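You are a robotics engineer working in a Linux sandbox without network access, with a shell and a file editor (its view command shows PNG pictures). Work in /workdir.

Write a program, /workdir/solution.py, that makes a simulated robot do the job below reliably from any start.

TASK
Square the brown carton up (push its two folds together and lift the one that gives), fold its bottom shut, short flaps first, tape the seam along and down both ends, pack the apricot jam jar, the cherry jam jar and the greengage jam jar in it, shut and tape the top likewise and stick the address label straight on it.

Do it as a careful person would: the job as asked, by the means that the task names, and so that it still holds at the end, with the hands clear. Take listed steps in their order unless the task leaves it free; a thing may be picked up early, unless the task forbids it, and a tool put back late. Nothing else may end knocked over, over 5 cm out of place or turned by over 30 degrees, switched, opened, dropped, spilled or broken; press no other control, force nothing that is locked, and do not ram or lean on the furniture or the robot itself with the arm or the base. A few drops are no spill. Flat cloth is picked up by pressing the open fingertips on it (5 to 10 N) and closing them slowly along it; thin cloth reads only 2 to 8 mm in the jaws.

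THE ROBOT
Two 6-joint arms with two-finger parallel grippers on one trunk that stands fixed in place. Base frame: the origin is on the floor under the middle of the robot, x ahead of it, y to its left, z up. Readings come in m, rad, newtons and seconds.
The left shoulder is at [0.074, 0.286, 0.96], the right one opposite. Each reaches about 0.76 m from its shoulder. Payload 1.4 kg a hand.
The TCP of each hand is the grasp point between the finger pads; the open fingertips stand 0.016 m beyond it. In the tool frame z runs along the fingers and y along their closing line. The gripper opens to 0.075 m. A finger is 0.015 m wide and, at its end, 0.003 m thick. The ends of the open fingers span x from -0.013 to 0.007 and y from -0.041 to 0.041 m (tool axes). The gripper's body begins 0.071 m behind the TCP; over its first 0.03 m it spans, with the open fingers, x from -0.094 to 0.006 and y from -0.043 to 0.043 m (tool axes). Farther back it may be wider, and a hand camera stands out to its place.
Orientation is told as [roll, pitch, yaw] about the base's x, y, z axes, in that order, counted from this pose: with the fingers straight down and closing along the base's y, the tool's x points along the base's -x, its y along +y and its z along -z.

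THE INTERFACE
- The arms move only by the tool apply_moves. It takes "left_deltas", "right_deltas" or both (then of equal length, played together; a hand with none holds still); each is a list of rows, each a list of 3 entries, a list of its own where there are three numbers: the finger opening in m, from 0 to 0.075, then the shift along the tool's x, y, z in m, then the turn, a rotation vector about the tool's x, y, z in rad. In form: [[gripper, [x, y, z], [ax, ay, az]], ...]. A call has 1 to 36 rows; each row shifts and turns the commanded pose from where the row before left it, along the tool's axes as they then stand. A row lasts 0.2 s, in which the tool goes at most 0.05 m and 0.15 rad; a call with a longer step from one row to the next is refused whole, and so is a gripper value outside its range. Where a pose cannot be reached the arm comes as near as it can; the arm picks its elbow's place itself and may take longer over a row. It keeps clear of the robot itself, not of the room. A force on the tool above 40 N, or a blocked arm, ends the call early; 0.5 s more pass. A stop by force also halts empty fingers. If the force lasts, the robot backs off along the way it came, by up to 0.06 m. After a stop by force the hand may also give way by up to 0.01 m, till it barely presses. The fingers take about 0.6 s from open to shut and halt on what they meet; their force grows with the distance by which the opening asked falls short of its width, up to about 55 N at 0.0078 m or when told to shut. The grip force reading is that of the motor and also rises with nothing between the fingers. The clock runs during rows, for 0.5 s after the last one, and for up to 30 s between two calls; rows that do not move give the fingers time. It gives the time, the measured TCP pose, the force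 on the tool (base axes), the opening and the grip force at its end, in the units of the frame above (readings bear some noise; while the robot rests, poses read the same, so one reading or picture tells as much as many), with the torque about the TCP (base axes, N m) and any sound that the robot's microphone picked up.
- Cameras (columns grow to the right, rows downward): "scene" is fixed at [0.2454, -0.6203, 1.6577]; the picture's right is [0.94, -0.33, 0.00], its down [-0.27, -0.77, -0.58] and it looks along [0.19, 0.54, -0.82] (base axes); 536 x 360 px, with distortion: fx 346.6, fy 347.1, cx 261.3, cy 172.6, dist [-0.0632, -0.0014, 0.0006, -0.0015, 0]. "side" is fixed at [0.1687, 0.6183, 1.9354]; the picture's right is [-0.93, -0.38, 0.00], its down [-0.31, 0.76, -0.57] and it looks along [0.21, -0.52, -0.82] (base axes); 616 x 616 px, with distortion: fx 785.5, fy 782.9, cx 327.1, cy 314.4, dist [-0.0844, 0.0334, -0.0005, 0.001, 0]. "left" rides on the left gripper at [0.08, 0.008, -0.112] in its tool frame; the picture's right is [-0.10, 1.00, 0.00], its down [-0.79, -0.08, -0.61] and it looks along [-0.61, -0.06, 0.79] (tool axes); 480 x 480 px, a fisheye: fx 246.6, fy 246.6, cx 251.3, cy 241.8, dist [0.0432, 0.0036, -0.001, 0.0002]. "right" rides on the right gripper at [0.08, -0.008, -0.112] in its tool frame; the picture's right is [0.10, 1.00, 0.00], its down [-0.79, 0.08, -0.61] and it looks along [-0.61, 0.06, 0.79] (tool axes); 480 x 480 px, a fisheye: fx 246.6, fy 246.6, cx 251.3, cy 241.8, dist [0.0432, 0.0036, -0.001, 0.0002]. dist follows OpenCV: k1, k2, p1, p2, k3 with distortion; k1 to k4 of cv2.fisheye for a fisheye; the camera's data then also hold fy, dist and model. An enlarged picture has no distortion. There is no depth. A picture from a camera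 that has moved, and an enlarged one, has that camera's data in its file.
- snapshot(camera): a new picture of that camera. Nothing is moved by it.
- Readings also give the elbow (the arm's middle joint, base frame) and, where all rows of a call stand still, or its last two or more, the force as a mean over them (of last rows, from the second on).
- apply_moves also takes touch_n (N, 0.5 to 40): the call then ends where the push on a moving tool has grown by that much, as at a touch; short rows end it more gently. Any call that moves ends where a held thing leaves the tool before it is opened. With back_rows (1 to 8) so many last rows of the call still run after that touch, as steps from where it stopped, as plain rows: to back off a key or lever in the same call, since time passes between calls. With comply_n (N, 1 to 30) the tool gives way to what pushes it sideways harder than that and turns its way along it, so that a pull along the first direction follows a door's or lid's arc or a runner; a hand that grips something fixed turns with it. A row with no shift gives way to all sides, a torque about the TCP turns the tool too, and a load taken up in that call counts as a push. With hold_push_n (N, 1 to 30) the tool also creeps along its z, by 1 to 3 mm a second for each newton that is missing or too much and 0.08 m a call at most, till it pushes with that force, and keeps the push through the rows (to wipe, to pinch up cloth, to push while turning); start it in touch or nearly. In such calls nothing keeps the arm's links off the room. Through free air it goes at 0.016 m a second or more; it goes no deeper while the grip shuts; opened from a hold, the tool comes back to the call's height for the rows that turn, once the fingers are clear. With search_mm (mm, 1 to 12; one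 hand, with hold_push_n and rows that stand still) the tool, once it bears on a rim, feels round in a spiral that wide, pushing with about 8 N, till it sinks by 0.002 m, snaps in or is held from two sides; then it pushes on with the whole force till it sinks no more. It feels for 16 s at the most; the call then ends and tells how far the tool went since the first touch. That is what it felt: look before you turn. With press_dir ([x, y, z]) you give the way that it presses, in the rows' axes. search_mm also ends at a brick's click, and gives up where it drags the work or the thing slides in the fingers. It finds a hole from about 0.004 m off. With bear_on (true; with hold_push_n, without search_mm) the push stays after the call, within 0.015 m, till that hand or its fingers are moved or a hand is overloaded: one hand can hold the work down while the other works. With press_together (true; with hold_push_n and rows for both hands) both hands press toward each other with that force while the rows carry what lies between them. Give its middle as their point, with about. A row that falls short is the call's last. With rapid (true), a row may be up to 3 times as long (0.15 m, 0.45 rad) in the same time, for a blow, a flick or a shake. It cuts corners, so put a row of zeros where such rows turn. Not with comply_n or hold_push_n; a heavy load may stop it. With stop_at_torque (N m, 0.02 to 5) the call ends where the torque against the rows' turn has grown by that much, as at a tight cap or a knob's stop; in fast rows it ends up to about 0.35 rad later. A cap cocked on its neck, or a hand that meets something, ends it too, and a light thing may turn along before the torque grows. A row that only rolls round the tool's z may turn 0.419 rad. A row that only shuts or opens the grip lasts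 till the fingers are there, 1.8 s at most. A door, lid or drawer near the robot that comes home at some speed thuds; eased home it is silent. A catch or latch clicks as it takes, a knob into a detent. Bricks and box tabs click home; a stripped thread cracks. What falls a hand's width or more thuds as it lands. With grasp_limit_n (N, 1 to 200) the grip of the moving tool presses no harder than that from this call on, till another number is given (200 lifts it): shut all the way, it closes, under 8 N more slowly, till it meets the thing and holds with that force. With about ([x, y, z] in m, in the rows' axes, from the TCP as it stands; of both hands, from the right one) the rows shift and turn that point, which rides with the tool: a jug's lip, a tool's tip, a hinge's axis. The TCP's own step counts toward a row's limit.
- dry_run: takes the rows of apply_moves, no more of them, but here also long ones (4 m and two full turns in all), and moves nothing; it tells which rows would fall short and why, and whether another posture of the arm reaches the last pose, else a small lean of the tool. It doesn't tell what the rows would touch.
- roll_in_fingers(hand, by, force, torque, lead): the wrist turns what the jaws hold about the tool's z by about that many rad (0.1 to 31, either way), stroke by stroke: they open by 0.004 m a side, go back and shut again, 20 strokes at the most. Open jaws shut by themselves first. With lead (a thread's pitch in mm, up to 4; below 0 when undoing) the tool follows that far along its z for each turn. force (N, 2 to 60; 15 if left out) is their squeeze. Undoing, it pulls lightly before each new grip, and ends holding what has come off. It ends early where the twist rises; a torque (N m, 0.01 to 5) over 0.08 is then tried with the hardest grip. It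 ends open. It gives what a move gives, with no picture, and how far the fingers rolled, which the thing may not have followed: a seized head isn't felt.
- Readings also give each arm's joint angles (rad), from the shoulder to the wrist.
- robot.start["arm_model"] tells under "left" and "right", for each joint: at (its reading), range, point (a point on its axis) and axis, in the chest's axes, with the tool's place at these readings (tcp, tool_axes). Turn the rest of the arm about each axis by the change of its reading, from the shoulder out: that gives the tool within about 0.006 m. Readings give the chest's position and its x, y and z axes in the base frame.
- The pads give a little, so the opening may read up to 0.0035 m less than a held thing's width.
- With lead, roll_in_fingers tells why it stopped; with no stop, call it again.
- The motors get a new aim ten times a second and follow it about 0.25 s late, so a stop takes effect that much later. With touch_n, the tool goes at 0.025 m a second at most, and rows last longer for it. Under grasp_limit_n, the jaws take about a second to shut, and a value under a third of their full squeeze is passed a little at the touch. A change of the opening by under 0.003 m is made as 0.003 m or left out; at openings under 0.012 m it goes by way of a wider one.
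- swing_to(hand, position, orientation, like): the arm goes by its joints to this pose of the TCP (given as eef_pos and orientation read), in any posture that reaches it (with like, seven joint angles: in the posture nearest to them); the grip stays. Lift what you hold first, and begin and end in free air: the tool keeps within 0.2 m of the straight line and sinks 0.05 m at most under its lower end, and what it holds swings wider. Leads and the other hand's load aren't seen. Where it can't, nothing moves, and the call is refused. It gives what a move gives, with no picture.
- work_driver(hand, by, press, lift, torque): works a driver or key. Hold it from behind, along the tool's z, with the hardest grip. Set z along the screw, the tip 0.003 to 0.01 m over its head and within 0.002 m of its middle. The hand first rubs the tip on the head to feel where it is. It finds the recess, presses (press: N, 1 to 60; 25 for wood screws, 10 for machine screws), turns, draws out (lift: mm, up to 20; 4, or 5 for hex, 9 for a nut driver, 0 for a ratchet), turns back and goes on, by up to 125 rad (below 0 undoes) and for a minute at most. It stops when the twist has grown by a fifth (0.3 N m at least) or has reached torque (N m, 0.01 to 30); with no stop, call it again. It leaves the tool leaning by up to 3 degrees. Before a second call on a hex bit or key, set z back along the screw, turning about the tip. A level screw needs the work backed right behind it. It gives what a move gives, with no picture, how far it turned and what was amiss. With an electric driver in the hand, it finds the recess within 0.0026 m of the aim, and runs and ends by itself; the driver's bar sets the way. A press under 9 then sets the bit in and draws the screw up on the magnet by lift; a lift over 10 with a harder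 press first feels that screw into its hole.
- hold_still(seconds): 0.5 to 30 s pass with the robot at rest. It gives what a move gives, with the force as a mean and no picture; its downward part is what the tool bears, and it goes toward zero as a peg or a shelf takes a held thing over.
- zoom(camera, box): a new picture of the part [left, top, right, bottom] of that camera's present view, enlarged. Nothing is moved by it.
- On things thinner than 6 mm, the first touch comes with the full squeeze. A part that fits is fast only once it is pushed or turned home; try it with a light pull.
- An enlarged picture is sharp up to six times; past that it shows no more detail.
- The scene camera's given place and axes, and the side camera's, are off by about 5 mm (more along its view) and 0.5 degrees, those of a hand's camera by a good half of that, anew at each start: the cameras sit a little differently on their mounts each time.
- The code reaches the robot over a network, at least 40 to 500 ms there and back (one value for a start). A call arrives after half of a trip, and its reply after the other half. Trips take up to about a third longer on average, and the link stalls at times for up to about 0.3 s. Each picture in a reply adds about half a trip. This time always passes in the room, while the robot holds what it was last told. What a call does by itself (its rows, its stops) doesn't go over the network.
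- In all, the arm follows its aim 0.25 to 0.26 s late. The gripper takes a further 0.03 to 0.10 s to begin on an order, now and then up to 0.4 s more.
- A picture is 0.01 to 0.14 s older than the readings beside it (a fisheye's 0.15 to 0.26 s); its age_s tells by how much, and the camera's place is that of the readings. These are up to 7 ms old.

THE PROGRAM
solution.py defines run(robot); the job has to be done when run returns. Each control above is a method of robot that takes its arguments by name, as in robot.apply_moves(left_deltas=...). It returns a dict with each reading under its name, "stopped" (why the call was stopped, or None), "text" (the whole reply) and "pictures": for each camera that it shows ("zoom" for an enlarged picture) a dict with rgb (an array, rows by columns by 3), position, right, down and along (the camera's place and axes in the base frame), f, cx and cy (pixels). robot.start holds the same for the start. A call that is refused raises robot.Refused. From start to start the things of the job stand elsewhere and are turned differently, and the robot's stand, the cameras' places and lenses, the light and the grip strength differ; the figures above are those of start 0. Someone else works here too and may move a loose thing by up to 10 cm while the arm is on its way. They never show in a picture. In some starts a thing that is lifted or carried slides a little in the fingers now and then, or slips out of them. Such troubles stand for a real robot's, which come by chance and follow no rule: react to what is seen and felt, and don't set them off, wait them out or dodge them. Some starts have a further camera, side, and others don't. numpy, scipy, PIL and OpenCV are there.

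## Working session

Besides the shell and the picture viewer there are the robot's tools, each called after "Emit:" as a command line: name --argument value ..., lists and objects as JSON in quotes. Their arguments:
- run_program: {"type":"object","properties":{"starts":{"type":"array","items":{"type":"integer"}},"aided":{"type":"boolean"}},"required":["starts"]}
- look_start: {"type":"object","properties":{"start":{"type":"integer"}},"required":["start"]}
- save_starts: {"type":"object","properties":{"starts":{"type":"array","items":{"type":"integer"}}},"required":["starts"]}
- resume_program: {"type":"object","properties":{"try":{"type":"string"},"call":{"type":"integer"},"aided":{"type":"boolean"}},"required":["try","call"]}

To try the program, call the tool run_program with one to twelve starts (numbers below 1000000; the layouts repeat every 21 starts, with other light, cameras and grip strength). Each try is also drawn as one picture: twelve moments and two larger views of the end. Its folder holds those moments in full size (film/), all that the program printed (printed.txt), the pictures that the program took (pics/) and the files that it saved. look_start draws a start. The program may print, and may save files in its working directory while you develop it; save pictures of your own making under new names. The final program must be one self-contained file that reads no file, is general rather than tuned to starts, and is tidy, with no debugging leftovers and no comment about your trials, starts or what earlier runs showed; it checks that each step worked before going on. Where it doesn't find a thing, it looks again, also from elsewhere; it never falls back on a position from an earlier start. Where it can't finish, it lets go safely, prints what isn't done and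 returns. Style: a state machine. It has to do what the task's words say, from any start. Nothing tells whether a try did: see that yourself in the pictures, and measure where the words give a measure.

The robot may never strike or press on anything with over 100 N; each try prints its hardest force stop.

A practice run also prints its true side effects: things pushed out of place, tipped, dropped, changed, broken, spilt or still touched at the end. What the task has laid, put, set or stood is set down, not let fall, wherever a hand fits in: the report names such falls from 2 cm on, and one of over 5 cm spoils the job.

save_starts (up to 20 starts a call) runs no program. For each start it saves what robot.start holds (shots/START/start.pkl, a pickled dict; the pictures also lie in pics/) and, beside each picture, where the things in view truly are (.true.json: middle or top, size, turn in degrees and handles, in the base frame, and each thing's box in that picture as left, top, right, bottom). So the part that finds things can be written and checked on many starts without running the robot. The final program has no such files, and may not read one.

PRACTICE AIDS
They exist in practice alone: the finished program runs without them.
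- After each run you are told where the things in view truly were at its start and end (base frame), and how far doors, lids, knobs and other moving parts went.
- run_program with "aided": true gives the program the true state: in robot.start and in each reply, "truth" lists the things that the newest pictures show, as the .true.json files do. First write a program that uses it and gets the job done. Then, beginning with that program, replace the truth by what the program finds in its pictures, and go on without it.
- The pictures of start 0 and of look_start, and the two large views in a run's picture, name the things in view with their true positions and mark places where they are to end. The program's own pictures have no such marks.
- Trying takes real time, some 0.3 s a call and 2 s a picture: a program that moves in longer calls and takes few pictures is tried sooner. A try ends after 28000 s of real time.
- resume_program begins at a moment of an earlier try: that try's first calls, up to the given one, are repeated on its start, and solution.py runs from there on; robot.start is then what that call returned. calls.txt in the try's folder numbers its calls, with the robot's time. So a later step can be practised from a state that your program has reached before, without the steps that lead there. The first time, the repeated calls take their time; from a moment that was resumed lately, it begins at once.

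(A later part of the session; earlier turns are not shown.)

```bash
cd /workdir/dev; cat kin.py motion.py shapes.py main.py
```

```text
import math, time
import numpy as np
import cv2
from scipy.spatial.transform import Rotation as Rot

def vec(*a): return np.array(a, float)
def unit(v):
    v = np.asarray(v, float); return v / (np.linalg.norm(v) + 1e-12)
def norm(v): return float(np.linalg.norm(v))
def rotv(v): return Rot.from_rotvec(v).as_matrix()
def logr(R): return Rot.from_matrix(R).as_rotvec()
def rx(a): return rotv([a, 0, 0])
def ry(a): return rotv([0, a, 0])
def rz(a): return rotv([0, 0, a])
rad = math.radians
deg = math.degrees
X, Y, Z = np.eye(3)
DOWN = np.diag([-1., 1, -1])
def from_rpy(o): return Rot.from_euler('xyz', o).as_matrix() @ DOWN
def to_rpy(R): return Rot.from_matrix(R @ DOWN).as_euler('xyz')
def frame(z, x=None, y=None):
    z = unit(z)
    if x is not None:
        x = unit(np.asarray(x, float) - np.dot(x, z) * z); y = np.cross(z, x)
    else:
        y = unit(np.asarray(y, float) - np.dot(y, z) * z); x = np.cross(y, z)
    return np.column_stack([x, y, z])

BASE = {'left': vec(.06, .3, .96), 'right': vec(.06, -.3, .96)}
LO = vec(-2.58, -1.535, .035, -1.535, .035, -2.059)
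HI = vec(3.01, 2.059, 3.054, 1.535, 3.106, 2.059)
UP, FORE, BEND, L4, L5, OFF = .264, .2523, .2403, .074, .167, .044
def ik(hand, p, R):
    sg = 1 if hand == 'right' else -1
    w = p - OFF * R[:, 0] - L5 * R[:, 2] - BASE[hand]
    az = math.atan2(w[1], w[0])
    f, l = vec(math.cos(az), math.sin(az), 0), vec(-math.sin(az), math.cos(az), 0)
    z = R[:, 2]
    pitch = math.atan2(z @ f, z[2]) % (2 * math.pi)
    side = math.asin(np.clip(z @ l, -1, 1))
    a5 = -math.cos(pitch) * f + math.sin(pitch) * Z
    roll = math.atan2(np.cross(-a5, R[:, 0]) @ z, -a5 @ R[:, 0])
    r, h = w @ f - .02 - L4 * math.sin(pitch), w[2] - L4 * math.cos(pitch)
    d = math.hypot(r, h)
    c = (d * d - UP * UP - FORE * FORE) / (2 * UP * FORE)
    e = math.acos(np.clip(c, -1, 1))
    q2 = math.atan2(r, h) - math.atan2(FORE * math.sin(e), UP + FORE * math.cos(e))
    q3 = e + BEND
    q = vec(sg * az, q2, q3, pitch - q2 - q3, math.pi / 2 - sg * side, sg * roll)
    return q, UP + FORE - d
HAND_BALLS = np.array([[-.08, -.029, -.086, .022], [-.08, .029, -.086, .022], [-.008, -.029, -.086, .022], [-.008, .029, -.086, .022],
                       [-.07, -.05, -.06, .026], [-.07, .05, -.06, .026], [.08, 0, -.112, .025], [-.044, 0, -.115, .034],
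                       [-.044, 0, -.167, .036]])
def trunk_gap(p, R):
    balls = p + HAND_BALLS[:, :3] @ R.T
    chest = np.hypot(np.maximum(balls[:, 0] - .162, 0), np.maximum(balls[:, 2] - .852, 0))
    post = np.hypot(np.maximum(np.hypot(balls[:, 0] - .06, np.abs(balls[:, 1]) - .3) - .057, 0), np.maximum(balls[:, 2] - .99, 0))
    return np.min(np.minimum(chest, post) - HAND_BALLS[:, 3])
def margin(hand, p, R):
    q, slack = ik(hand, p, R)
    return min(np.min(q - LO), np.min(HI - q), slack * 8, trunk_gap(p, R) * 8)
ARM_BALLS = np.array([
    [0, -7, 0, 5, 9], [0, -4, 34, -16, 21], [0, -4, -34, -16, 21], [0, -78, 45, -65, 19], [0, -78, -45, -65, 19], [0, -10, 36, -60, 27],
    [0, -10, -36, -60, 27], [0, -60, 0, -92, 37], [0, 86, 0, -122, 14], [0, 25, 0, -124, 12], [0, -44, 0, -161, 34],
    [1, 0, 0, -67, 48], [1, 16, 0, -36, 30], [1, -51, 0, -33, 33], [1, 20, 0, 5, 22], [1, -71, 0, -1, 33],
    [2, 0, 0, 0, 46], [2, -7, 0, -66, 43], [2, -4, 0, -121, 34], [2, -5, 0, -189, 48], [2, 10, 0, -254, 57]])
def arm_gap(left, right):
    """The room between the two arms at these poses, the hands' room from each other left out."""
    link, centres = ARM_BALLS[:, 0], []
    for hand, (p, R) in ('left', left), ('right', right):
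        _, elbow, knuckle, wrist = fk(hand, ik(hand, p, R)[0])[2]
        side = np.cross(Z, wrist - BASE[hand])
        origins = np.array([p, wrist, knuckle])
        axes = np.array([R, frame(wrist - knuckle, y=side), frame(knuckle - elbow, y=side)])
        centres.append(origins[link] + np.einsum('nij,nj->ni', axes[link], ARM_BALLS[:, 1:4] / 1000))
    gaps = np.linalg.norm(centres[0][:, None] - centres[1], axis=2) - (ARM_BALLS[:, 4:] + ARM_BALLS[:, 4]) / 1000
    in_hand = np.arange(len(link)) < 10
    return gaps[~(in_hand[:, None] & in_hand)].min()
def fk(hand, q):
    sg = 1 if hand == 'right' else -1
    az = sg * q[0]
    f, l = vec(math.cos(az), math.sin(az), 0), vec(-math.sin(az), math.cos(az), 0)
    d = lambda a: math.sin(a) * f + math.cos(a) * Z
    sh = BASE[hand] + .02 * f
    el = sh + UP * d(q[1]); j4 = el + FORE * d(q[1] + q[2] - BEND)
    pitch = q[1] + q[2] + q[3]
    w = j4 + L4 * d(pitch)
    side = -sg * (q[4] - math.pi / 2)
    z = math.cos(side) * d(pitch) + math.sin(side) * l
    a5 = -math.cos(pitch) * f + math.sin(pitch) * Z
    R = frame(z, x=rotv(z * sg * q[5]) @ -a5)
    return w + L5 * z + OFF * R[:, 0], R, [sh, el, j4, w]
def jacobian(hand, q, point):
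    """How a point that rides with the tool moves with each joint."""
    p, R, _ = fk(hand, q)
    local = R.T @ (point - p)
    cols = []
    for e in np.eye(6) * 1e-4:
        p2, R2, _ = fk(hand, q + e)
        cols.append((p2 + R2 @ local - point) / 1e-4)
    return np.column_stack(cols)
def project(cam, P):
    P = np.asarray(P, float); d = P - cam['position']
    x, y, z = d @ cam['right'], d @ cam['down'], d @ cam['along']
    k = cam.get('dist')
    if cam.get('model') == 'fisheye':
        r = np.hypot(x, y) + 1e-12; t = np.arctan2(r, z); t2 = t * t
        s = t * (1 + t2 * (k[0] + t2 * (k[1] + t2 * (k[2] + t2 * k[3])))) / r
        u, v = x * s, y * s
    else:
        u, v = x / z, y / z
        if k is not None:
            r2 = u * u + v * v; s = 1 + r2 * (k[0] + r2 * (k[1] + r2 * k[4]))
            u, v = u * s + 2 * k[2] * u * v + k[3] * (r2 + 2 * u * u), v * s + k[2] * (r2 + 2 * v * v) + 2 * k[3] * u * v
    return np.stack([cam['cx'] + cam['f'] * u, cam['cy'] + cam.get('fy', cam['f']) * v], -1)

HANDS = ('left', 'right')
DEAD_BAND = vec(.007, .021, .017, .018, .017, .014)
SAG = vec(0, 0, .003, 0, 0, 0)
STIFFNESS = vec(80, 80, 80, 10, 10, 10)
MOST_LEAD = .098
TIP = vec(-.003, 0, .016)
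NONE = np.zeros(3)


class Aim:
    """Where a point of the tool is to be, how the tool is turned, and the force it is to exert there."""
    def __init__(self, p, R, grip=None, force=NONE, point=NONE, by_joints=False):
        self.p, self.R, self.grip = np.array(p, float), R, grip
        self.force, self.point, self.by_joints = np.array(force, float), np.array(point, float), by_joints

    @property
    def tcp(self):
        return self.p - self.R @ self.point

    def at(self, point):
        return self.tcp + self.R @ point

    def but(self, shift=NONE, **changes):
        fields = dict(p=self.p, R=self.R, grip=self.grip, force=self.force, point=self.point)
        if 'point' in changes:
            fields['p'] = self.at(changes['point'])
        fields.update(changes)
        fields['p'] = fields['p'] + shift
        return Aim(**fields)

    def toward(self, other, t, hand):
        force = self.force + (other.force - self.force) * t
        grip = self.grip if other.grip is None else other.grip
        if other.by_joints:
            q0, q1 = ik(hand, self.tcp, self.R)[0], ik(hand, other.tcp, other.R)[0]
            p, R, _ = fk(hand, q0 + (q1 - q0) * t)
            return Aim(p + R @ other.point, R, grip, force, other.point)
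        p0 = self.at(other.point)
        return Aim(p0 + (other.p - p0) * t, self.R @ rotv(logr(self.R.T @ other.R) * t), grip, force, other.point)


class Arm:
    """Turns aims into commands that make up for the joints' friction and softness."""
    def __init__(self, hand, reading):
        self.hand = hand
        self.read(reading)
        self.aim = Aim(self.p, self.R, min(self.width, .075))
        self.sent = (self.p, self.R)
        self.q_aim = self.q
        self.lag, self.trim = np.zeros(6), np.zeros(6)
        self.load = None

    def read(self, reading):
        self.p, self.R = vec(*reading[self.hand + '_eef_pos']), from_rpy(reading[self.hand + '_orientation'])
        self.force, self.width = vec(*reading[self.hand + '_contact_force']), reading[self.hand + '_grip_width']
        self.q = ik(self.hand, self.p, self.R)[0]

    def at(self, point):
        return self.p + self.R @ point

    def miss(self):
        return self.at(self.aim.point) - self.aim.p

    def command(self, aim):
        q = ik(self.hand, aim.tcp, aim.R)[0]
        self.lag = np.clip(self.lag + (q - self.q_aim) / .003, -1, 1)
        self.aim, self.q_aim = aim, q
        torque = np.zeros(6)
        if aim.force.any():
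            torque += jacobian(self.hand, q, aim.p).T @ aim.force
        if self.load is not None:
            weight, centre = self.load
            torque += jacobian(self.hand, q, aim.at(centre)).T @ (Z * weight)
        lead = DEAD_BAND * self.lag - SAG + self.trim + torque / STIFFNESS
        lead *= min(1, MOST_LEAD / (norm(fk(self.hand, q + lead)[0] - aim.tcp) + 1e-6))
        return fk(self.hand, np.clip(q + lead, SEND_LO, SEND_HI))[:2]

    def row_to(self, pose, grip):
        (p0, R0), self.sent = self.sent, pose
        return [float(np.clip(grip, 0, .075)), (R0.T @ (pose[0] - p0)).tolist(), logr(R0.T @ pose[1]).tolist()]

    def rebase(self, poses, why):
        """After a stop the command is the measured pose, or lies on the path as far along as the tool got."""
        best = None
        if 'measured' in why:
            best, poses = (0, (self.p, self.R)), []
        for (p0, R0), (p1, R1) in zip(poses, poses[1:]):
            for t in np.linspace(0, 1, 11):
                p, R = p0 + (p1 - p0) * t, R0 @ rotv(logr(R0.T @ R1) * t)
                miss = norm(p - self.p) + .1 * norm(logr(R.T @ self.R))
                if best is None or miss < best[0]:
                    best = miss, (p, R)
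        self.sent = best[1]
        self.aim, self.q_aim = Aim(self.p, self.R, self.aim.grip), self.q


SEND_LO, SEND_HI = LO + vec(.01, .01, .3, .008, .01, .01), HI - .008


class Body:
    """Both arms."""
    def __init__(self, robot):
        self.robot = robot
        self.arms = {hand: Arm(hand, robot.start) for hand in HANDS}
        self.left, self.right = self.arms['left'], self.arms['right']
        self.heard = ''

    def call(self, name, **args):
        reply = getattr(self.robot, name)(**args)
        self.heard += ''.join(line for line in reply['text'].split('\n') if line.startswith('heard'))
        if 'left_eef_pos' in reply:
            for arm in self.arms.values():
                arm.read(reply)
        return reply

    def move(self, speed=.18, rest=0, options=None, **ways):
        """Plays lists of aims, both hands in step; tells why the robot stopped, if it did."""
        ways = {hand: [way] if isinstance(way, Aim) else list(way) for hand, way in ways.items() if way is not None}
        count = max(len(way) for way in ways.values())
        self.heard = ''
        knots = {hand: [self.arms[hand].aim] for hand in ways}
        lengths = []
        for k in range(count):
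            length = 0.
            for hand, way in ways.items():
                a = knots[hand][-1]
                goal = way[min(k, len(way) - 1)]
                b = goal.but(grip=a.grip if goal.grip is None else goal.grip, by_joints=goal.by_joints)
                knots[hand].append(b)
                middle = a.toward(b, .5, hand)
                length = max(length, norm(middle.tcp - a.tcp) + norm(b.tcp - middle.tcp), norm(logr(a.R.T @ b.R)) / 3.3,
                             norm(b.force - a.force) / 300, .02 * speed if b.grip != a.grip else 0)
            lengths.append(max(length, 1e-4))
        marks = np.concatenate([[0], np.cumsum(lengths)])
        rows = max(1, math.ceil(marks[-1] / (.2 * speed) + .7))
        pace = np.minimum(1, .55 * np.minimum(np.arange(1, rows + 1), np.arange(rows, 0, -1) * .8))
        poses = {hand: [self.arms[hand].sent] for hand in ways}
        grips = {hand: [] for hand in ways}
        for s in list(np.cumsum(pace) / pace.sum() * marks[-1]) + [marks[-1]] * rest:
            k = min(int(np.searchsorted(marks, s - 1e-9)), count) - 1
            t = min(1., (s - marks[k]) / lengths[k])
            aims = {hand: knots[hand][k].toward(knots[hand][k + 1], t, hand) for hand in ways}
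            new = {hand: self.arms[hand].command(aims[hand]) for hand in ways}
            old = {hand: poses[hand][-1] for hand in ways}
            parts = max(1, *(math.ceil(max(norm(new[h][0] - old[h][0]) / .0495, norm(logr(old[h][1].T @ new[h][1])) / .149)) for h in ways))
            for hand in ways:
                (p0, R0), (p1, R1) = old[hand], new[hand]
                for i in range(1, parts + 1):
                    poses[hand].append((p0 + (p1 - p0) * i / parts, R0 @ rotv(logr(R0.T @ R1) * i / parts)))
                    grips[hand].append(aims[hand].grip)
        total = len(next(iter(grips.values())))
        size = math.ceil(total / math.ceil(total / 36))
        for first in range(0, total, size):
            args = {hand + '_deltas': [self.arms[hand].row_to(pose, grip) for pose, grip in
                                       zip(poses[hand][first + 1:first + size + 1], grips[hand][first:])] for hand in ways}
            reply = self.call('apply_moves', **args, **(options or {}))
            if reply['stopped']:
                for hand in HANDS if 'measured' in reply['stopped'] else ways:
                    self.arms[hand].rebase(poses.get(hand, [])[first:first + size + 1], reply['stopped'])
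                return reply['stopped']
            if 'out of reach' in reply['text']:
                for hand in ways:
                    if hand + ' hand out of reach' in reply['text']:
                        self.arms[hand].rebase([], 'measured')
                return 'out of reach'
        return None

    def swing(self, hand, aim):
        """Goes by the joints through free air; this also puts the command on a known pose."""
        arm = self.arms[hand]
        arm.trim = np.zeros(6)
        p, R = arm.command(aim.but(grip=arm.aim.grip))
        self.call('swing_to', hand=hand, position=p.tolist(), orientation=to_rpy(R).tolist())
        arm.sent = (p, R)

    def settle(self, *hands, tries=2, within=.002):
        """Trims the commands until the hands, in free air, read as aimed."""
        for _ in range(tries):
            off = [self.arms[hand] for hand in hands
                   if norm(self.arms[hand].at(self.arms[hand].aim.point) - self.arms[hand].aim.p) > within
                   or norm(logr(self.arms[hand].R.T @ self.arms[hand].aim.R)) > 6 * within]
            if not off:
                return
            for arm in off:
                error = arm.q_aim - arm.q
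                big = np.abs(error) > .003
                turned = big & (error * arm.lag < 0)
                arm.trim += np.where(big & (turned | (np.abs(arm.lag) > .9)), .8 * error, 0)
                arm.lag = np.where(big, np.sign(error), arm.lag)
            self.move(rest=1, **{arm.hand: arm.aim for arm in off})


TABLE = .74
LONG, WIDE, FLAP = .105, .075, .076
SEAM_ON_FLAPS, SEAM_ON_BOTTOM = .174, .103
WORK_YAW = rad(-30)


class Flat:
    """The flat carton: s runs from its left fold to its right one, d from its middle toward the robot."""
    def __init__(self, fold, yaw):
        self.fold, self.yaw = vec(fold[0], fold[1], TABLE), yaw
        self.Q = rz(yaw)
        self.e, self.n = -self.Q[:, 1], -self.Q[:, 0]

    def at(self, s, d, z=0.):
        return self.fold + self.e * s + self.n * d + Z * z


class Box:
    """The standing carton: s runs along the seam away from the robot, t to the left of it, h up from the seam."""
    def __init__(self, centre, yaw, seam, skew=0.):
        self.centre, self.yaw, self.seam, self.skew = vec(centre[0], centre[1], TABLE), yaw, seam, skew
        self.Q = rz(yaw)
        self.e, self.w = self.Q[:, 0], self.Q[:, 1]

    def at(self, s, t, h=0.):
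        return self.centre + self.e * s + self.w * t + Z * (self.seam + h)

    def way(self, s, t, h):
        return self.Q @ vec(s, t, h)

    def flap(self, s, t, angle):
        """The flap on the side (s, t), folded in by that many degrees: its hinge, the way up it, and its outward normal."""
        side, a = self.way(s, t, 0), rad(angle)
        hinge = self.at(s * (LONG - .002), t * (WIDE - .002), -.008 if s else -.004)
        return hinge, Z * math.cos(a) - side * math.sin(a), side * math.cos(a) + Z * math.sin(a)


def pad(opening, side):
    """The end of one finger's pad, in the tool's axes."""
    return vec(-.003, side * opening / 2, .016)


def first_in_reach(options, aims_of, least=.08):
    """The first option whose aims keep the joints off their ends, else the one that comes nearest to that."""
    best = None
    for option in options:
        room = min(margin(hand, aim.tcp, aim.R) for hand, aim in aims_of(option))
        if room >= least:
            return option
        if best is None or room > best[0]:
            best = room, option
    return best[1]


def leaning(hand, aim, axis, least=0.):
    """The aim with the tool turned about that axis, by the least angle that brings it well into reach."""
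    aims = [aim.but(R=rotv(axis * angle) @ aim.R) for angle in np.arange(least, least + 1, .025)]
    return first_in_reach(aims, lambda option: [(hand, option)])


class Trouble(Exception):
    """A step that could not be done."""
```

```bash
cd /workdir/dev; cat job1.py job2.py
```

```text
JARS, JAR_TOP, JAR_LOAD = ('apricot jam jar', 'cherry jam jar', 'greengage jam jar'), .812, (1.5, TIP)
SKEW, HELD_AT = .1, .235
ROLLER, GUN_LOAD = vec(.1965, .0333, -.004), (4., vec(.09, -.02, 0))


class Job(Body):
    def __init__(self, robot):
        super().__init__(robot)
        self.attempts = {}
        self.end, self.seam, self.packed = 'bottom', SEAM_ON_FLAPS, 0

    def attempt(self, what, most):
        """Counts the attempts at a step, from 0, and gives up after the last."""
        count = self.attempts[what] = self.attempts.get(what, -1) + 1
        if count >= most:
            raise Trouble('could not ' + what)
        return count

    def park(self, *hands):
        aims = {hand: Aim(vec(.24, .46 if hand == 'left' else -.46, 1.02), DOWN, by_joints=True) for hand in hands}
        self.move(speed=.3, **aims)

    def picture(self, camera):
        picture = self.call('snapshot', camera=camera)['pictures'][camera]
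        return unblocked(picture, [(arm.p, arm.R, arm.width) for arm in self.arms.values()])

    def peering(self, hand, box):
        """A pose in which that hand's camera has the whole carton in view: the left from its near end, the right from its side."""
        if hand == 'left':
            aim = Aim(box.at(-.1, 0, .14), frame(-Z, x=-box.e), .075)
            return leaning(hand, aim, -box.w, .6).but(by_joints=True)
        aim = Aim(box.at(.02, -.12, .125), frame(-Z, x=-box.w), .075)
        return leaning(hand, aim, box.e, .6).but(by_joints=True)

    def peer(self, box, *hands):
        box = Box(box.centre, box.yaw, self.seam)
        self.move(speed=.3, **{hand: self.peering(hand, box) for hand in hands})
        for hand in hands:
            self.picture(hand)

    def survey(self):
        self.park(*HANDS)
        for camera in self.robot.start['pictures']:
            self.picture(camera)
        self.find_scene()
        return 'pry'

    def pry(self):
        """Slides a finger under the upper bottom flap of the flat carton, against the other hand, and pinches it."""
        attempt = self.attempt('open the flat carton', 6)
        flat = self.find_flat()
        opening, tip = .06, vec(-.003, .033, .016)
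        push = unit(-flat.n - flat.e * .48)

        def hook(s, d, z, tilt, force=NONE):
            return Aim(flat.at(s, d, z), flat.Q @ rz(SKEW) @ ry(-tilt) @ rz(math.pi / 2) @ DOWN, opening, force, tip)

        def pin(z, force=NONE):
            return Aim(flat.at(.125, -.105, z), rz(-.6) @ ry(-.8) @ rz(1.25) @ DOWN, 0, force, TIP)

        low = first_in_reach(np.arange(.95, .6, -.05), lambda tilt: [('right', hook(.275, .146, -.005, tilt))])
        self.move(left=pin(.13).but(by_joints=True), right=hook(.265, .13, .15, low).but(by_joints=True), speed=.25)
        self.picture('right')
        self.move(left=pin(.04), right=hook(.265, .1, .03, low), speed=.2)
        self.settle('left', 'right')
        self.picture('left'); self.picture('right')
        self.move(left=pin(.008, -Z * 2), right=hook(.265, .1, .006, low, -Z * 2), speed=.05)
        self.show('down')
        level = self.right.at(tip)[2] - .005 + (0, -.003, .003, 0, -.006, .006)[attempt] - TABLE
        self.move(left=pin(.008, -Z * 6), right=[hook(.27, .11, level + .022, low), hook(.275, .146, level + .016, low),
                                                     hook(.275, .144, level, low)], speed=.07)
        self.settle('right', within=.0015)
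        self.show('hover')
        for s, d, z, tilt, force in (.26, .11, -.002, low, 0), (.26, .11, .012, low + .05, 1.2), (.258, .102, .07, 1.02, 2), \
                                    (.248, .079, .06, 1.02, 3.2):
            stopped = self.move(right=hook(s, d, level + z, tilt, push * force + Z * (z > .01) * .5),
                                left=pin(.008, -Z * 6 - push * force / 2), speed=.05)
            self.show('in', 'right'); self.depth()
            if stopped:
                break
        else:
            self.move(right=self.right.aim.but(point=TIP, grip=0, shift=self.right.R[:, 1] * .03), rest=3)
            self.depth(); self.angles(); self.show('shut')
            if .001 < self.right.width < .0055:
                return 'square'
        self.move(left=pin(.06), right=[hook(.26, .09, .025, low), hook(.26, .14, .025, low), hook(.26, .14, .12, low)], speed=.08)
        self.park(*HANDS)
        return 'pry'

    def hanging(self, place, yaw, tilt):
        """The right hand with the carton hanging from it, and the carton's axes: along, up its flaps, across."""
        Q = rz(yaw) @ ry(math.pi / 2 - tilt)
        aim = Aim(place, Q @ rz(SKEW) @ ry(-math.pi / 2) @ rz(math.pi / 2) @ DOWN, 0, point=TIP)
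        return aim, Q @ -Y, Q @ -X, Q @ Z

    def square(self):
        """Lifts the carton by its flap and pushes the free fold toward the held one, well past square."""
        place = vec(.42, self.spot.centre[1] + .04, 1.02)

        def door(angle, force, gap=.007, yaw=.35):
            hold, e, d, w = self.hanging(place, yaw, tilt)
            a = rad(angle)
            along, out = -math.cos(a) * e - math.sin(a) * w, math.cos(a) * w - math.sin(a) * e
            touch = place - e * (HELD_AT - .15) - d * .06 + w * .008 + along * .12 + out * gap
            lean = np.interp(angle, [0, 70], [.3, 1.1])
            return dict(left=Aim(touch, frame(-d - lean * out, x=along), 0, -out * force, TIP),
                        right=hold.but(point=hold.R.T @ (touch - hold.tcp), force=out * force * .9))

        tilt = .45
        for tilt in np.arange(.45, .8, .05):
            if all(margin(hand, aim.tcp, aim.R) > .08 for angle in (0, 60, 130) for hand, aim in door(angle, 0).items()):
                break
        held = self.right.aim.but(force=NONE, p=self.right.at(TIP))
        start = door(0, 0, .045)
        self.move(left=self.left.aim.but(vec(-.02, .05, .12), force=NONE), right=held.but(vec(-.01, .02, .05)), speed=.12)
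        aside = start['left'].but(Z * .05, R=ry(-.25) @ start['left'].R)
        self.move(left=aside.but(Y * .1, by_joints=True), speed=.25)
        self.move(right=[self.hanging(place + vec(-.01, 0, -.07), .3, .9)[0], self.hanging(place, .35, tilt)[0]], speed=.15)
        self.move(left=[aside, start['left']], right=start['right'], speed=.15)
        self.picture('left'); self.angles('hang')
        for angles in [(2, 1), (20, 3.5), (40, 3.5), (60, 3), (80, 2.5), (100, 2), (116, 2), (134, 2)],:
            way = [door(*step) for step in angles]
            self.move(speed=.1, rest=12, **{hand: [aims[hand] for aims in way] for hand in HANDS})
            self.angles('door')
        way = [door(100, 0), door(70, 0, .03)]
        self.move(speed=.12, **{hand: [aims[hand] for aims in way] for hand in HANDS})
        self.picture('left'); self.angles('sprung')
        return 'stand'

    def stand(self):
        """Sets the carton down on its top flaps, on one edge first, and eases it over onto the other."""
        box = self.spot
        yaw = box.yaw + math.pi / 2

        def grip_at(tilt):
            return box.centre + box.e * (HELD_AT - .255) + box.w * (.074 - .206 * math.sin(tilt) + .148 * math.cos(tilt) - .148) \
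                + Z * (.206 * math.cos(tilt) + .148 * math.sin(tilt))

        tilt = first_in_reach(np.arange(.2, .52, .03), lambda t: [('right', self.hanging(grip_at(t) + Z * .01, yaw, t)[0])], .04)
        down = self.hanging(grip_at(tilt), yaw, tilt)[0]
        self.move(left=self.left.aim.but(vec(0, .12, .05), force=NONE), speed=.2)
        self.park('left')
        self.move(right=[self.hanging(down.p + Z * .035, yaw, tilt + .1)[0], down.but(Z * .003)], speed=.13)
        self.show('down', 'right'); self.angles(f'tilt {tilt:.2f}')
        opening = .035
        finger = pad(opening, np.sign(down.R[:, 1] @ box.w))
        way = [Aim(grip_at(tilt * k) + Z * .012 * (1 - k) + box.w * .008 * (1 - k), self.hanging(NONE, yaw, tilt + .35 * (1 - k))[0].R,
                   opening, point=finger) for k in (.7, .35, 0)]
        self.move(right=down.but(Z * .003, grip=.012), rest=1)
        self.move(right=way, speed=.1)
        self.angles('eased')
        self.move(right=[way[-1].but(Z * .055 + box.w * .005, R=rotv(box.e * .12) @ way[-1].R), way[-1].but(Z * .095 - box.w * .06, R=rotv(box.e * .12) @ way[-1].R)], speed=.12)
        self.park('right')
        self.picture('scene'); self.angles('stands')
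        return 'fold_short'

    def fold_short(self):
        """Each hand pushes one short flap in; the right one's open fingers end up holding both."""
        self.attempt('fold the short flaps of the ' + self.end, 3)
        self.peer(self.spot, *HANDS)
        box = self.box = self.find_box()
        offset = np.clip(box.skew * .15, 0, .03)

        def near(angle, force, gap=.004):
            hinge, up, out = box.flap(-1, 0, angle)
            R = frame(rotv(-box.w * np.interp(angle, [0, 45, 90], [.2, .35, 1.1])) @ -Z, x=-box.w)
            opening, t = (.036, -.003 - offset) if angle < 80 else (.014, -.035)
            return Aim(hinge + box.way(box.skew * t, t, 0) + up * .052 + out * gap, R, opening, -out * force, pad(opening, 1))

        def far(angle, force, gap=.004):
            hinge, up, out = box.flap(1, 0, angle)
            aim = Aim(hinge - box.w * .003 + up * .065 + out * gap, frame(-Z, x=-box.w), .075, -out * force, pad(.075, -1) + X * .005)
            return leaning('right', aim, box.e, .3)

        left, right = near(0, 0, .014), far(0, 0, .014)
        self.move(left=[leaning('left', left.but(box.way(-.01, 0, .06)), -box.w).but(by_joints=True), left],
                  right=[leaning('right', right.but(box.way(0, -.01, .05)), box.e).but(by_joints=True), right], speed=.25)
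        self.settle(*HANDS)
        self.picture('left'); self.picture('right')
        self.move(left=[near(0, .5), near(6, 2)], right=[far(0, .5), far(6, 2)], speed=.08)
        force = 3.
        for a, b in (15, 13), (30, 26), (48, 40):
            for _ in range(3):
                self.move(left=near(a, force), right=far(b, force), speed=.08)
                self.show(f'{a} {force:.1f}'); self.angles()
                lag = (self.right.miss() - self.left.miss()) @ box.e / 2
                force = np.clip(force + lag * 100, 2, 7)
                if lag < .009:
                    break
        self.move(left=[near(72, 3.5), near(92, 3.5), near(98, 3.5), near(98, 3.5)],
                  right=[far(50, 3), far(60, 3), far(78, 3), far(98, 3)], speed=.08)
        self.show('in'); self.angles()
        away = self.left.aim.but(force=NONE)
        self.move(left=[away.but(box.way(-.015, 0, .015)), away.but(box.way(-.08, 0, .06))], right=self.right.aim.but(force=-Z * 6), speed=.1)
        self.show('held'); self.angles()
        return 'fold_long'

    def fold_long(self):
        """The left hand pinches each long flap by its corner and turns it in, so that it takes a set."""
        box = self.box

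        def pinch(side, angle, grip=0, back=0., weight=0.):
            hinge, up, out = box.flap(0, side, angle)
            R = frame(box.e * math.sin(lean) - up * math.cos(lean), x=-up)
            return Aim(hinge - box.e * .075 + up * .042 + out * .002 - R[:, 2] * back, R, grip, -Z * weight, TIP)

        def press(t, h, force):
            return leaning('right', Aim(box.at(.01, t, h), frame(-Z, x=-box.w), .075, -Z * force, TIP + X * .008), box.e, .3)

        for side in 1, -1:
            for lean in np.arange(1.3, .9, -.05):
                if all(margin('left', aim.tcp, aim.R) > .06 for aim in (pinch(side, 0, back=.05), pinch(side, 72), pinch(side, 42, back=.05))):
                    break
            print('lean', lean)
            self.move(left=pinch(side, 0, .03, .05), speed=.15)
            self.settle('left')
            self.picture('left')
            self.move(left=pinch(side, 0, .03), speed=.08)
            self.move(left=pinch(side, 0), rest=3)
            self.show('shut', 'left'); self.angles()
            if self.left.width < .001: raise Trouble('missed the long flap')
            self.move(left=[pinch(side, angle, weight=4) for angle in (5, 20, 36)], speed=.08)
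            self.show('36', 'left'); self.angles()
            if side == 1:
                self.move(right=[press(-.012, .02, 0), press(-.02, .06, 0)], speed=.12)
            self.move(left=[pinch(side, angle, weight=4) for angle in (54, 72)], speed=.08, rest=0 if side == 1 else 15)
            self.show('72', 'left'); self.angles()
            if side == 1:
                self.move(right=[press(.012, .05, 0), press(.022, .018, 2), press(.022, .018, 7)], left=pinch(side, 72, weight=1), speed=.08)
                self.move(left=pinch(side, 72, .012), rest=1)
                self.move(left=pinch(side, 72, .012, .05), speed=.1)
                self.move(left=pinch(side, 30, .03, .07).but(Z * .02), right=press(.02, 0, 9), speed=.1)
                self.show('flat', 'right'); self.angles()
        self.move(left=[pinch(-1, 56, weight=2), pinch(-1, 42)], speed=.1)
        self.move(left=pinch(-1, 42, .016), rest=1)
        self.move(left=pinch(-1, 42, .016, .05), right=[press(.02, .02, 3), press(.025, .045, 0), press(.01, .1, 0)], speed=.1)
        self.move(left=self.left.aim.but(box.way(0, .03, .06)))
        self.park(*HANDS)
        return 'fetch_gun'

    def fetch_gun(self):
        """Picks the tape gun up by its handle."""
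        self.attempt('pick up the tape gun for the ' + self.end, 3)

        def handle(place, yaw):
            aim = Aim(vec(place[0], place[1], TABLE + .025), frame(-Z, x=rz(yaw) @ X), .06)
            return leaning('right', aim, aim.R[:, 0], .2)

        grip = handle(*locate_gun(self.picture('scene'), vec(.66, -.26), (.6, .4), .002)[1:])
        self.move(right=[leaning('right', grip.but(vec(-.07, 0, .13)), -Y).but(by_joints=True),
                         leaning('right', grip.but(grip.R[:, 2] * -.07), -Y)], speed=.25)
        self.settle('right')
        if not MOCK:
            score, place, yaw = locate_gun(self.picture('right'), grip.p, (.36, .24), .001)
            print('gun', score, place, deg(yaw), 'coarse', grip.p)
            grip = handle(place, yaw)
        self.gun_grip = grip
        self.move(right=grip.but(grip.R[:, 2] * -.04), speed=.1)
        self.move(right=grip, speed=.07)
        self.move(right=grip.but(grip=0), rest=5)
        self.show('shut', 'right')
        if not MOCK and not .018 < self.right.width < .026: raise Trouble('missed the gun')
        self.right.load = GUN_LOAD
        self.move(right=leaning('right', grip.but(vec(-.05, 0, .1), grip=0), -Y), speed=.1)
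        return 'aim_gun'

    def aim_gun(self):
        """Brings the gun to the far end and sees from the near one how far its roller is off the seam's line."""
        self.move(left=self.peering('left', self.box), speed=.25)
        self.settle('left')
        self.picture('left')
        box = self.box = self.find_box()
        gun, self.aside = self.roller, 0.
        self.move(right=[gun(.16, .04, -10).but(-box.w * .04, by_joints=True), gun(.14, -.01, -10)], speed=.2)
        self.settle('right')
        self.picture('left')
        self.aside = self.find_roller()
        self.move(left=self.straddle(.075, .062), right=gun(.14, -.065, -10), speed=.15)
        self.settle(*HANDS)
        self.picture('left')
        return 'tape'

    def roller(self, s, h, lean, force=NONE):
        """The right hand with the gun's roller over the seam's line and its handle leaning that many degrees ahead."""
        R = rz(self.box.yaw + math.pi / 2) @ rx(-rad(lean)) @ np.column_stack([-Z, Y, X])
        return Aim(self.box.at(s, self.aside, h), R, 0, force, ROLLER)

    def straddle(self, opening, h, down=0):
        """The left hand at the near end, a finger on each long flap."""
        box = self.box
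        R = frame(rotv(-box.w * .4) @ -Z, x=-box.e)
        return Aim(box.at(-.085, -.005 * (h > .02), h), R, opening, -Z * down, TIP + X * .008)

    def tape(self):
        """The left hand holds the long flaps shut while the gun goes up the far end, along the seam and down the near end."""
        box, gun, trim = self.box, self.roller, np.zeros(3)

        def steady(t, h, down=0):
            R = frame(rotv(-box.e * .6) @ -Z, x=-box.e)
            return leaning('left', Aim(box.at(-.015, t, h), R, .05, -Z * down, pad(.05, -1)), -box.w, .4)

        def roll(s, h, lean, push, down):
            aim = gun(s, h, lean, -box.e * push - Z * down)
            self.move(right=aim.but(trim), left=held.but(force=held.force + box.e * push * .7), speed=.05)
            miss = self.right.at(ROLLER) - aim.p
            free = [box.w] + [box.e] * (down > 6) + [Z] * (push < 0)
            trim[:] = np.clip(sum(way * ((trim - .6 * miss) @ way) for way in free), -.02, .02)
            at = box.Q.T @ (self.right.at(ROLLER) - box.at(0, 0))
            print(f'roll {s:.3f} {h:.3f} {lean} {push} {down} at', np.round(at * 1e3), 'true', self.true_roller(), 'F', np.round(box.Q.T @ self.right.force), self.heard[7:])
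            return at

        def lay(back, *steps):
            line = self.aside
            for shift in 0, .009, -.009, .018, -.018:
                self.aside, sounds = line + shift, ''
                for step in [back] * 2 * (shift != 0) + list(steps):
                    at = roll(*step)
                    sounds += self.heard
                if sounds.endswith('rip'):
                    return at
            raise Trouble('the gun lays no tape')

        held = self.straddle(.04, 0, 20)
        for way in [self.straddle(.075, .027, 4)], [self.straddle(.06, .018, 8), self.straddle(.04, .008, 14), held]:
            self.move(left=way, speed=.05)
        self.show('hold', 'left'); self.angles()
        roll(.121, -.068, -10, 1, 0)
        wall = lay((.121, -.066, -10, 1, 0), (.117, -.058, -10, 6, 0), (.117, -.04, -10, 7, 0), (.117, -.016, -10, 6, 0))[0]
        for h in np.arange(-.006, .036, .006):
            if roll(.117, h, -5, 3.2, 0)[0] < wall - .009:
                break
        roll(.1, .012, 0, 0, 9)
        lay((.095, .012, 0, 0, 2), (.08, .012, 0, 1.2, 9), (.055, .012, 0, 1.2, 9))
        lay((.06, .012, 0, 0, 2), (.022, .012, 0, 1.2, 9))
        lifted = held.but(box.way(-.02, 0, .03), force=NONE)
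        self.move(left=[held.but(force=-Z * 3), lifted, lifted.but(box.way(0, .07, .01), R=rotv(-box.e * .5) @ lifted.R),
                        steady(.07, .035), steady(.055, .015)], speed=.15)
        held = steady(.055, 0, 14)
        self.move(left=[steady(.055, 0, 3), held], speed=.06)
        self.show('steady', 'left'); self.angles()
        lay((.025, .012, 0, 0, 2), (-.015, .012, 16, 1.2, 9))
        lay((-.012, .012, 16, 0, 2), (-.05, .012, 36, 1.2, 9))
        level = lay((-.05, .012, 36, 0, 2), (-.072, .012, 54, 1.2, 9), (-.09, .012, 54, 1.2, 7))[2]
        for s in np.arange(-.102, -.15, -.007):
            if roll(s, level + .004, 54, 2, 3)[2] < level - .012:
                break
        roll(-.119, level - .03, 54, -2, 1.2)
        lay((-.121, level - .03, 54, -1, 1.2), (-.117, level - .034, 54, -5, 1.2), (-.117, level - .052, 54, -6, 1.2))
        roll(-.117, level - .066, 54, -6, 1.2)
        for lean in 42, 32, 22:
            roll(-.117, level - .066, lean, -2, 0)
            if 'snap' in self.heard:
                break
        self.move(right=[gun(-.135, -.05, 28), gun(-.14, .04, 15), gun(-.1, .06, 0).but(-box.w * .05)],
                  left=[steady(.055, 0, 8), steady(.06, .02), steady(.09, .05).but(box.e * -.03)], speed=.12)
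        print('left the carton', self.heard)
        self.move(right=gun(.16, .06, 0).but(-box.w * .08, by_joints=True), left=self.peering('left', box), speed=.2)
        self.picture('left')
        return 'return_gun'

    def return_gun(self):
        """Lays the gun down where it was."""
        grip = self.gun_grip.but(grip=0)
        over = leaning('right', grip.but(vec(-.06, 0, .14)), -Y)
        self.move(right=[over.but(by_joints=True), leaning('right', grip.but(Z * .03), -Y)], speed=.2)
        self.move(right=grip.but(Z * .004), speed=.05)
        self.right.load = None
        self.move(right=grip, speed=.05)
        self.show('laid', 'right')
        self.move(right=grip.but(grip=.05), rest=2)
        self.move(right=[grip.but(grip.R[:, 2] * -.05, grip=.05), over.but(grip=.05)], speed=.12)
        self.park('right')
        return 'tip_over' if self.end == 'bottom' else 'label'
```

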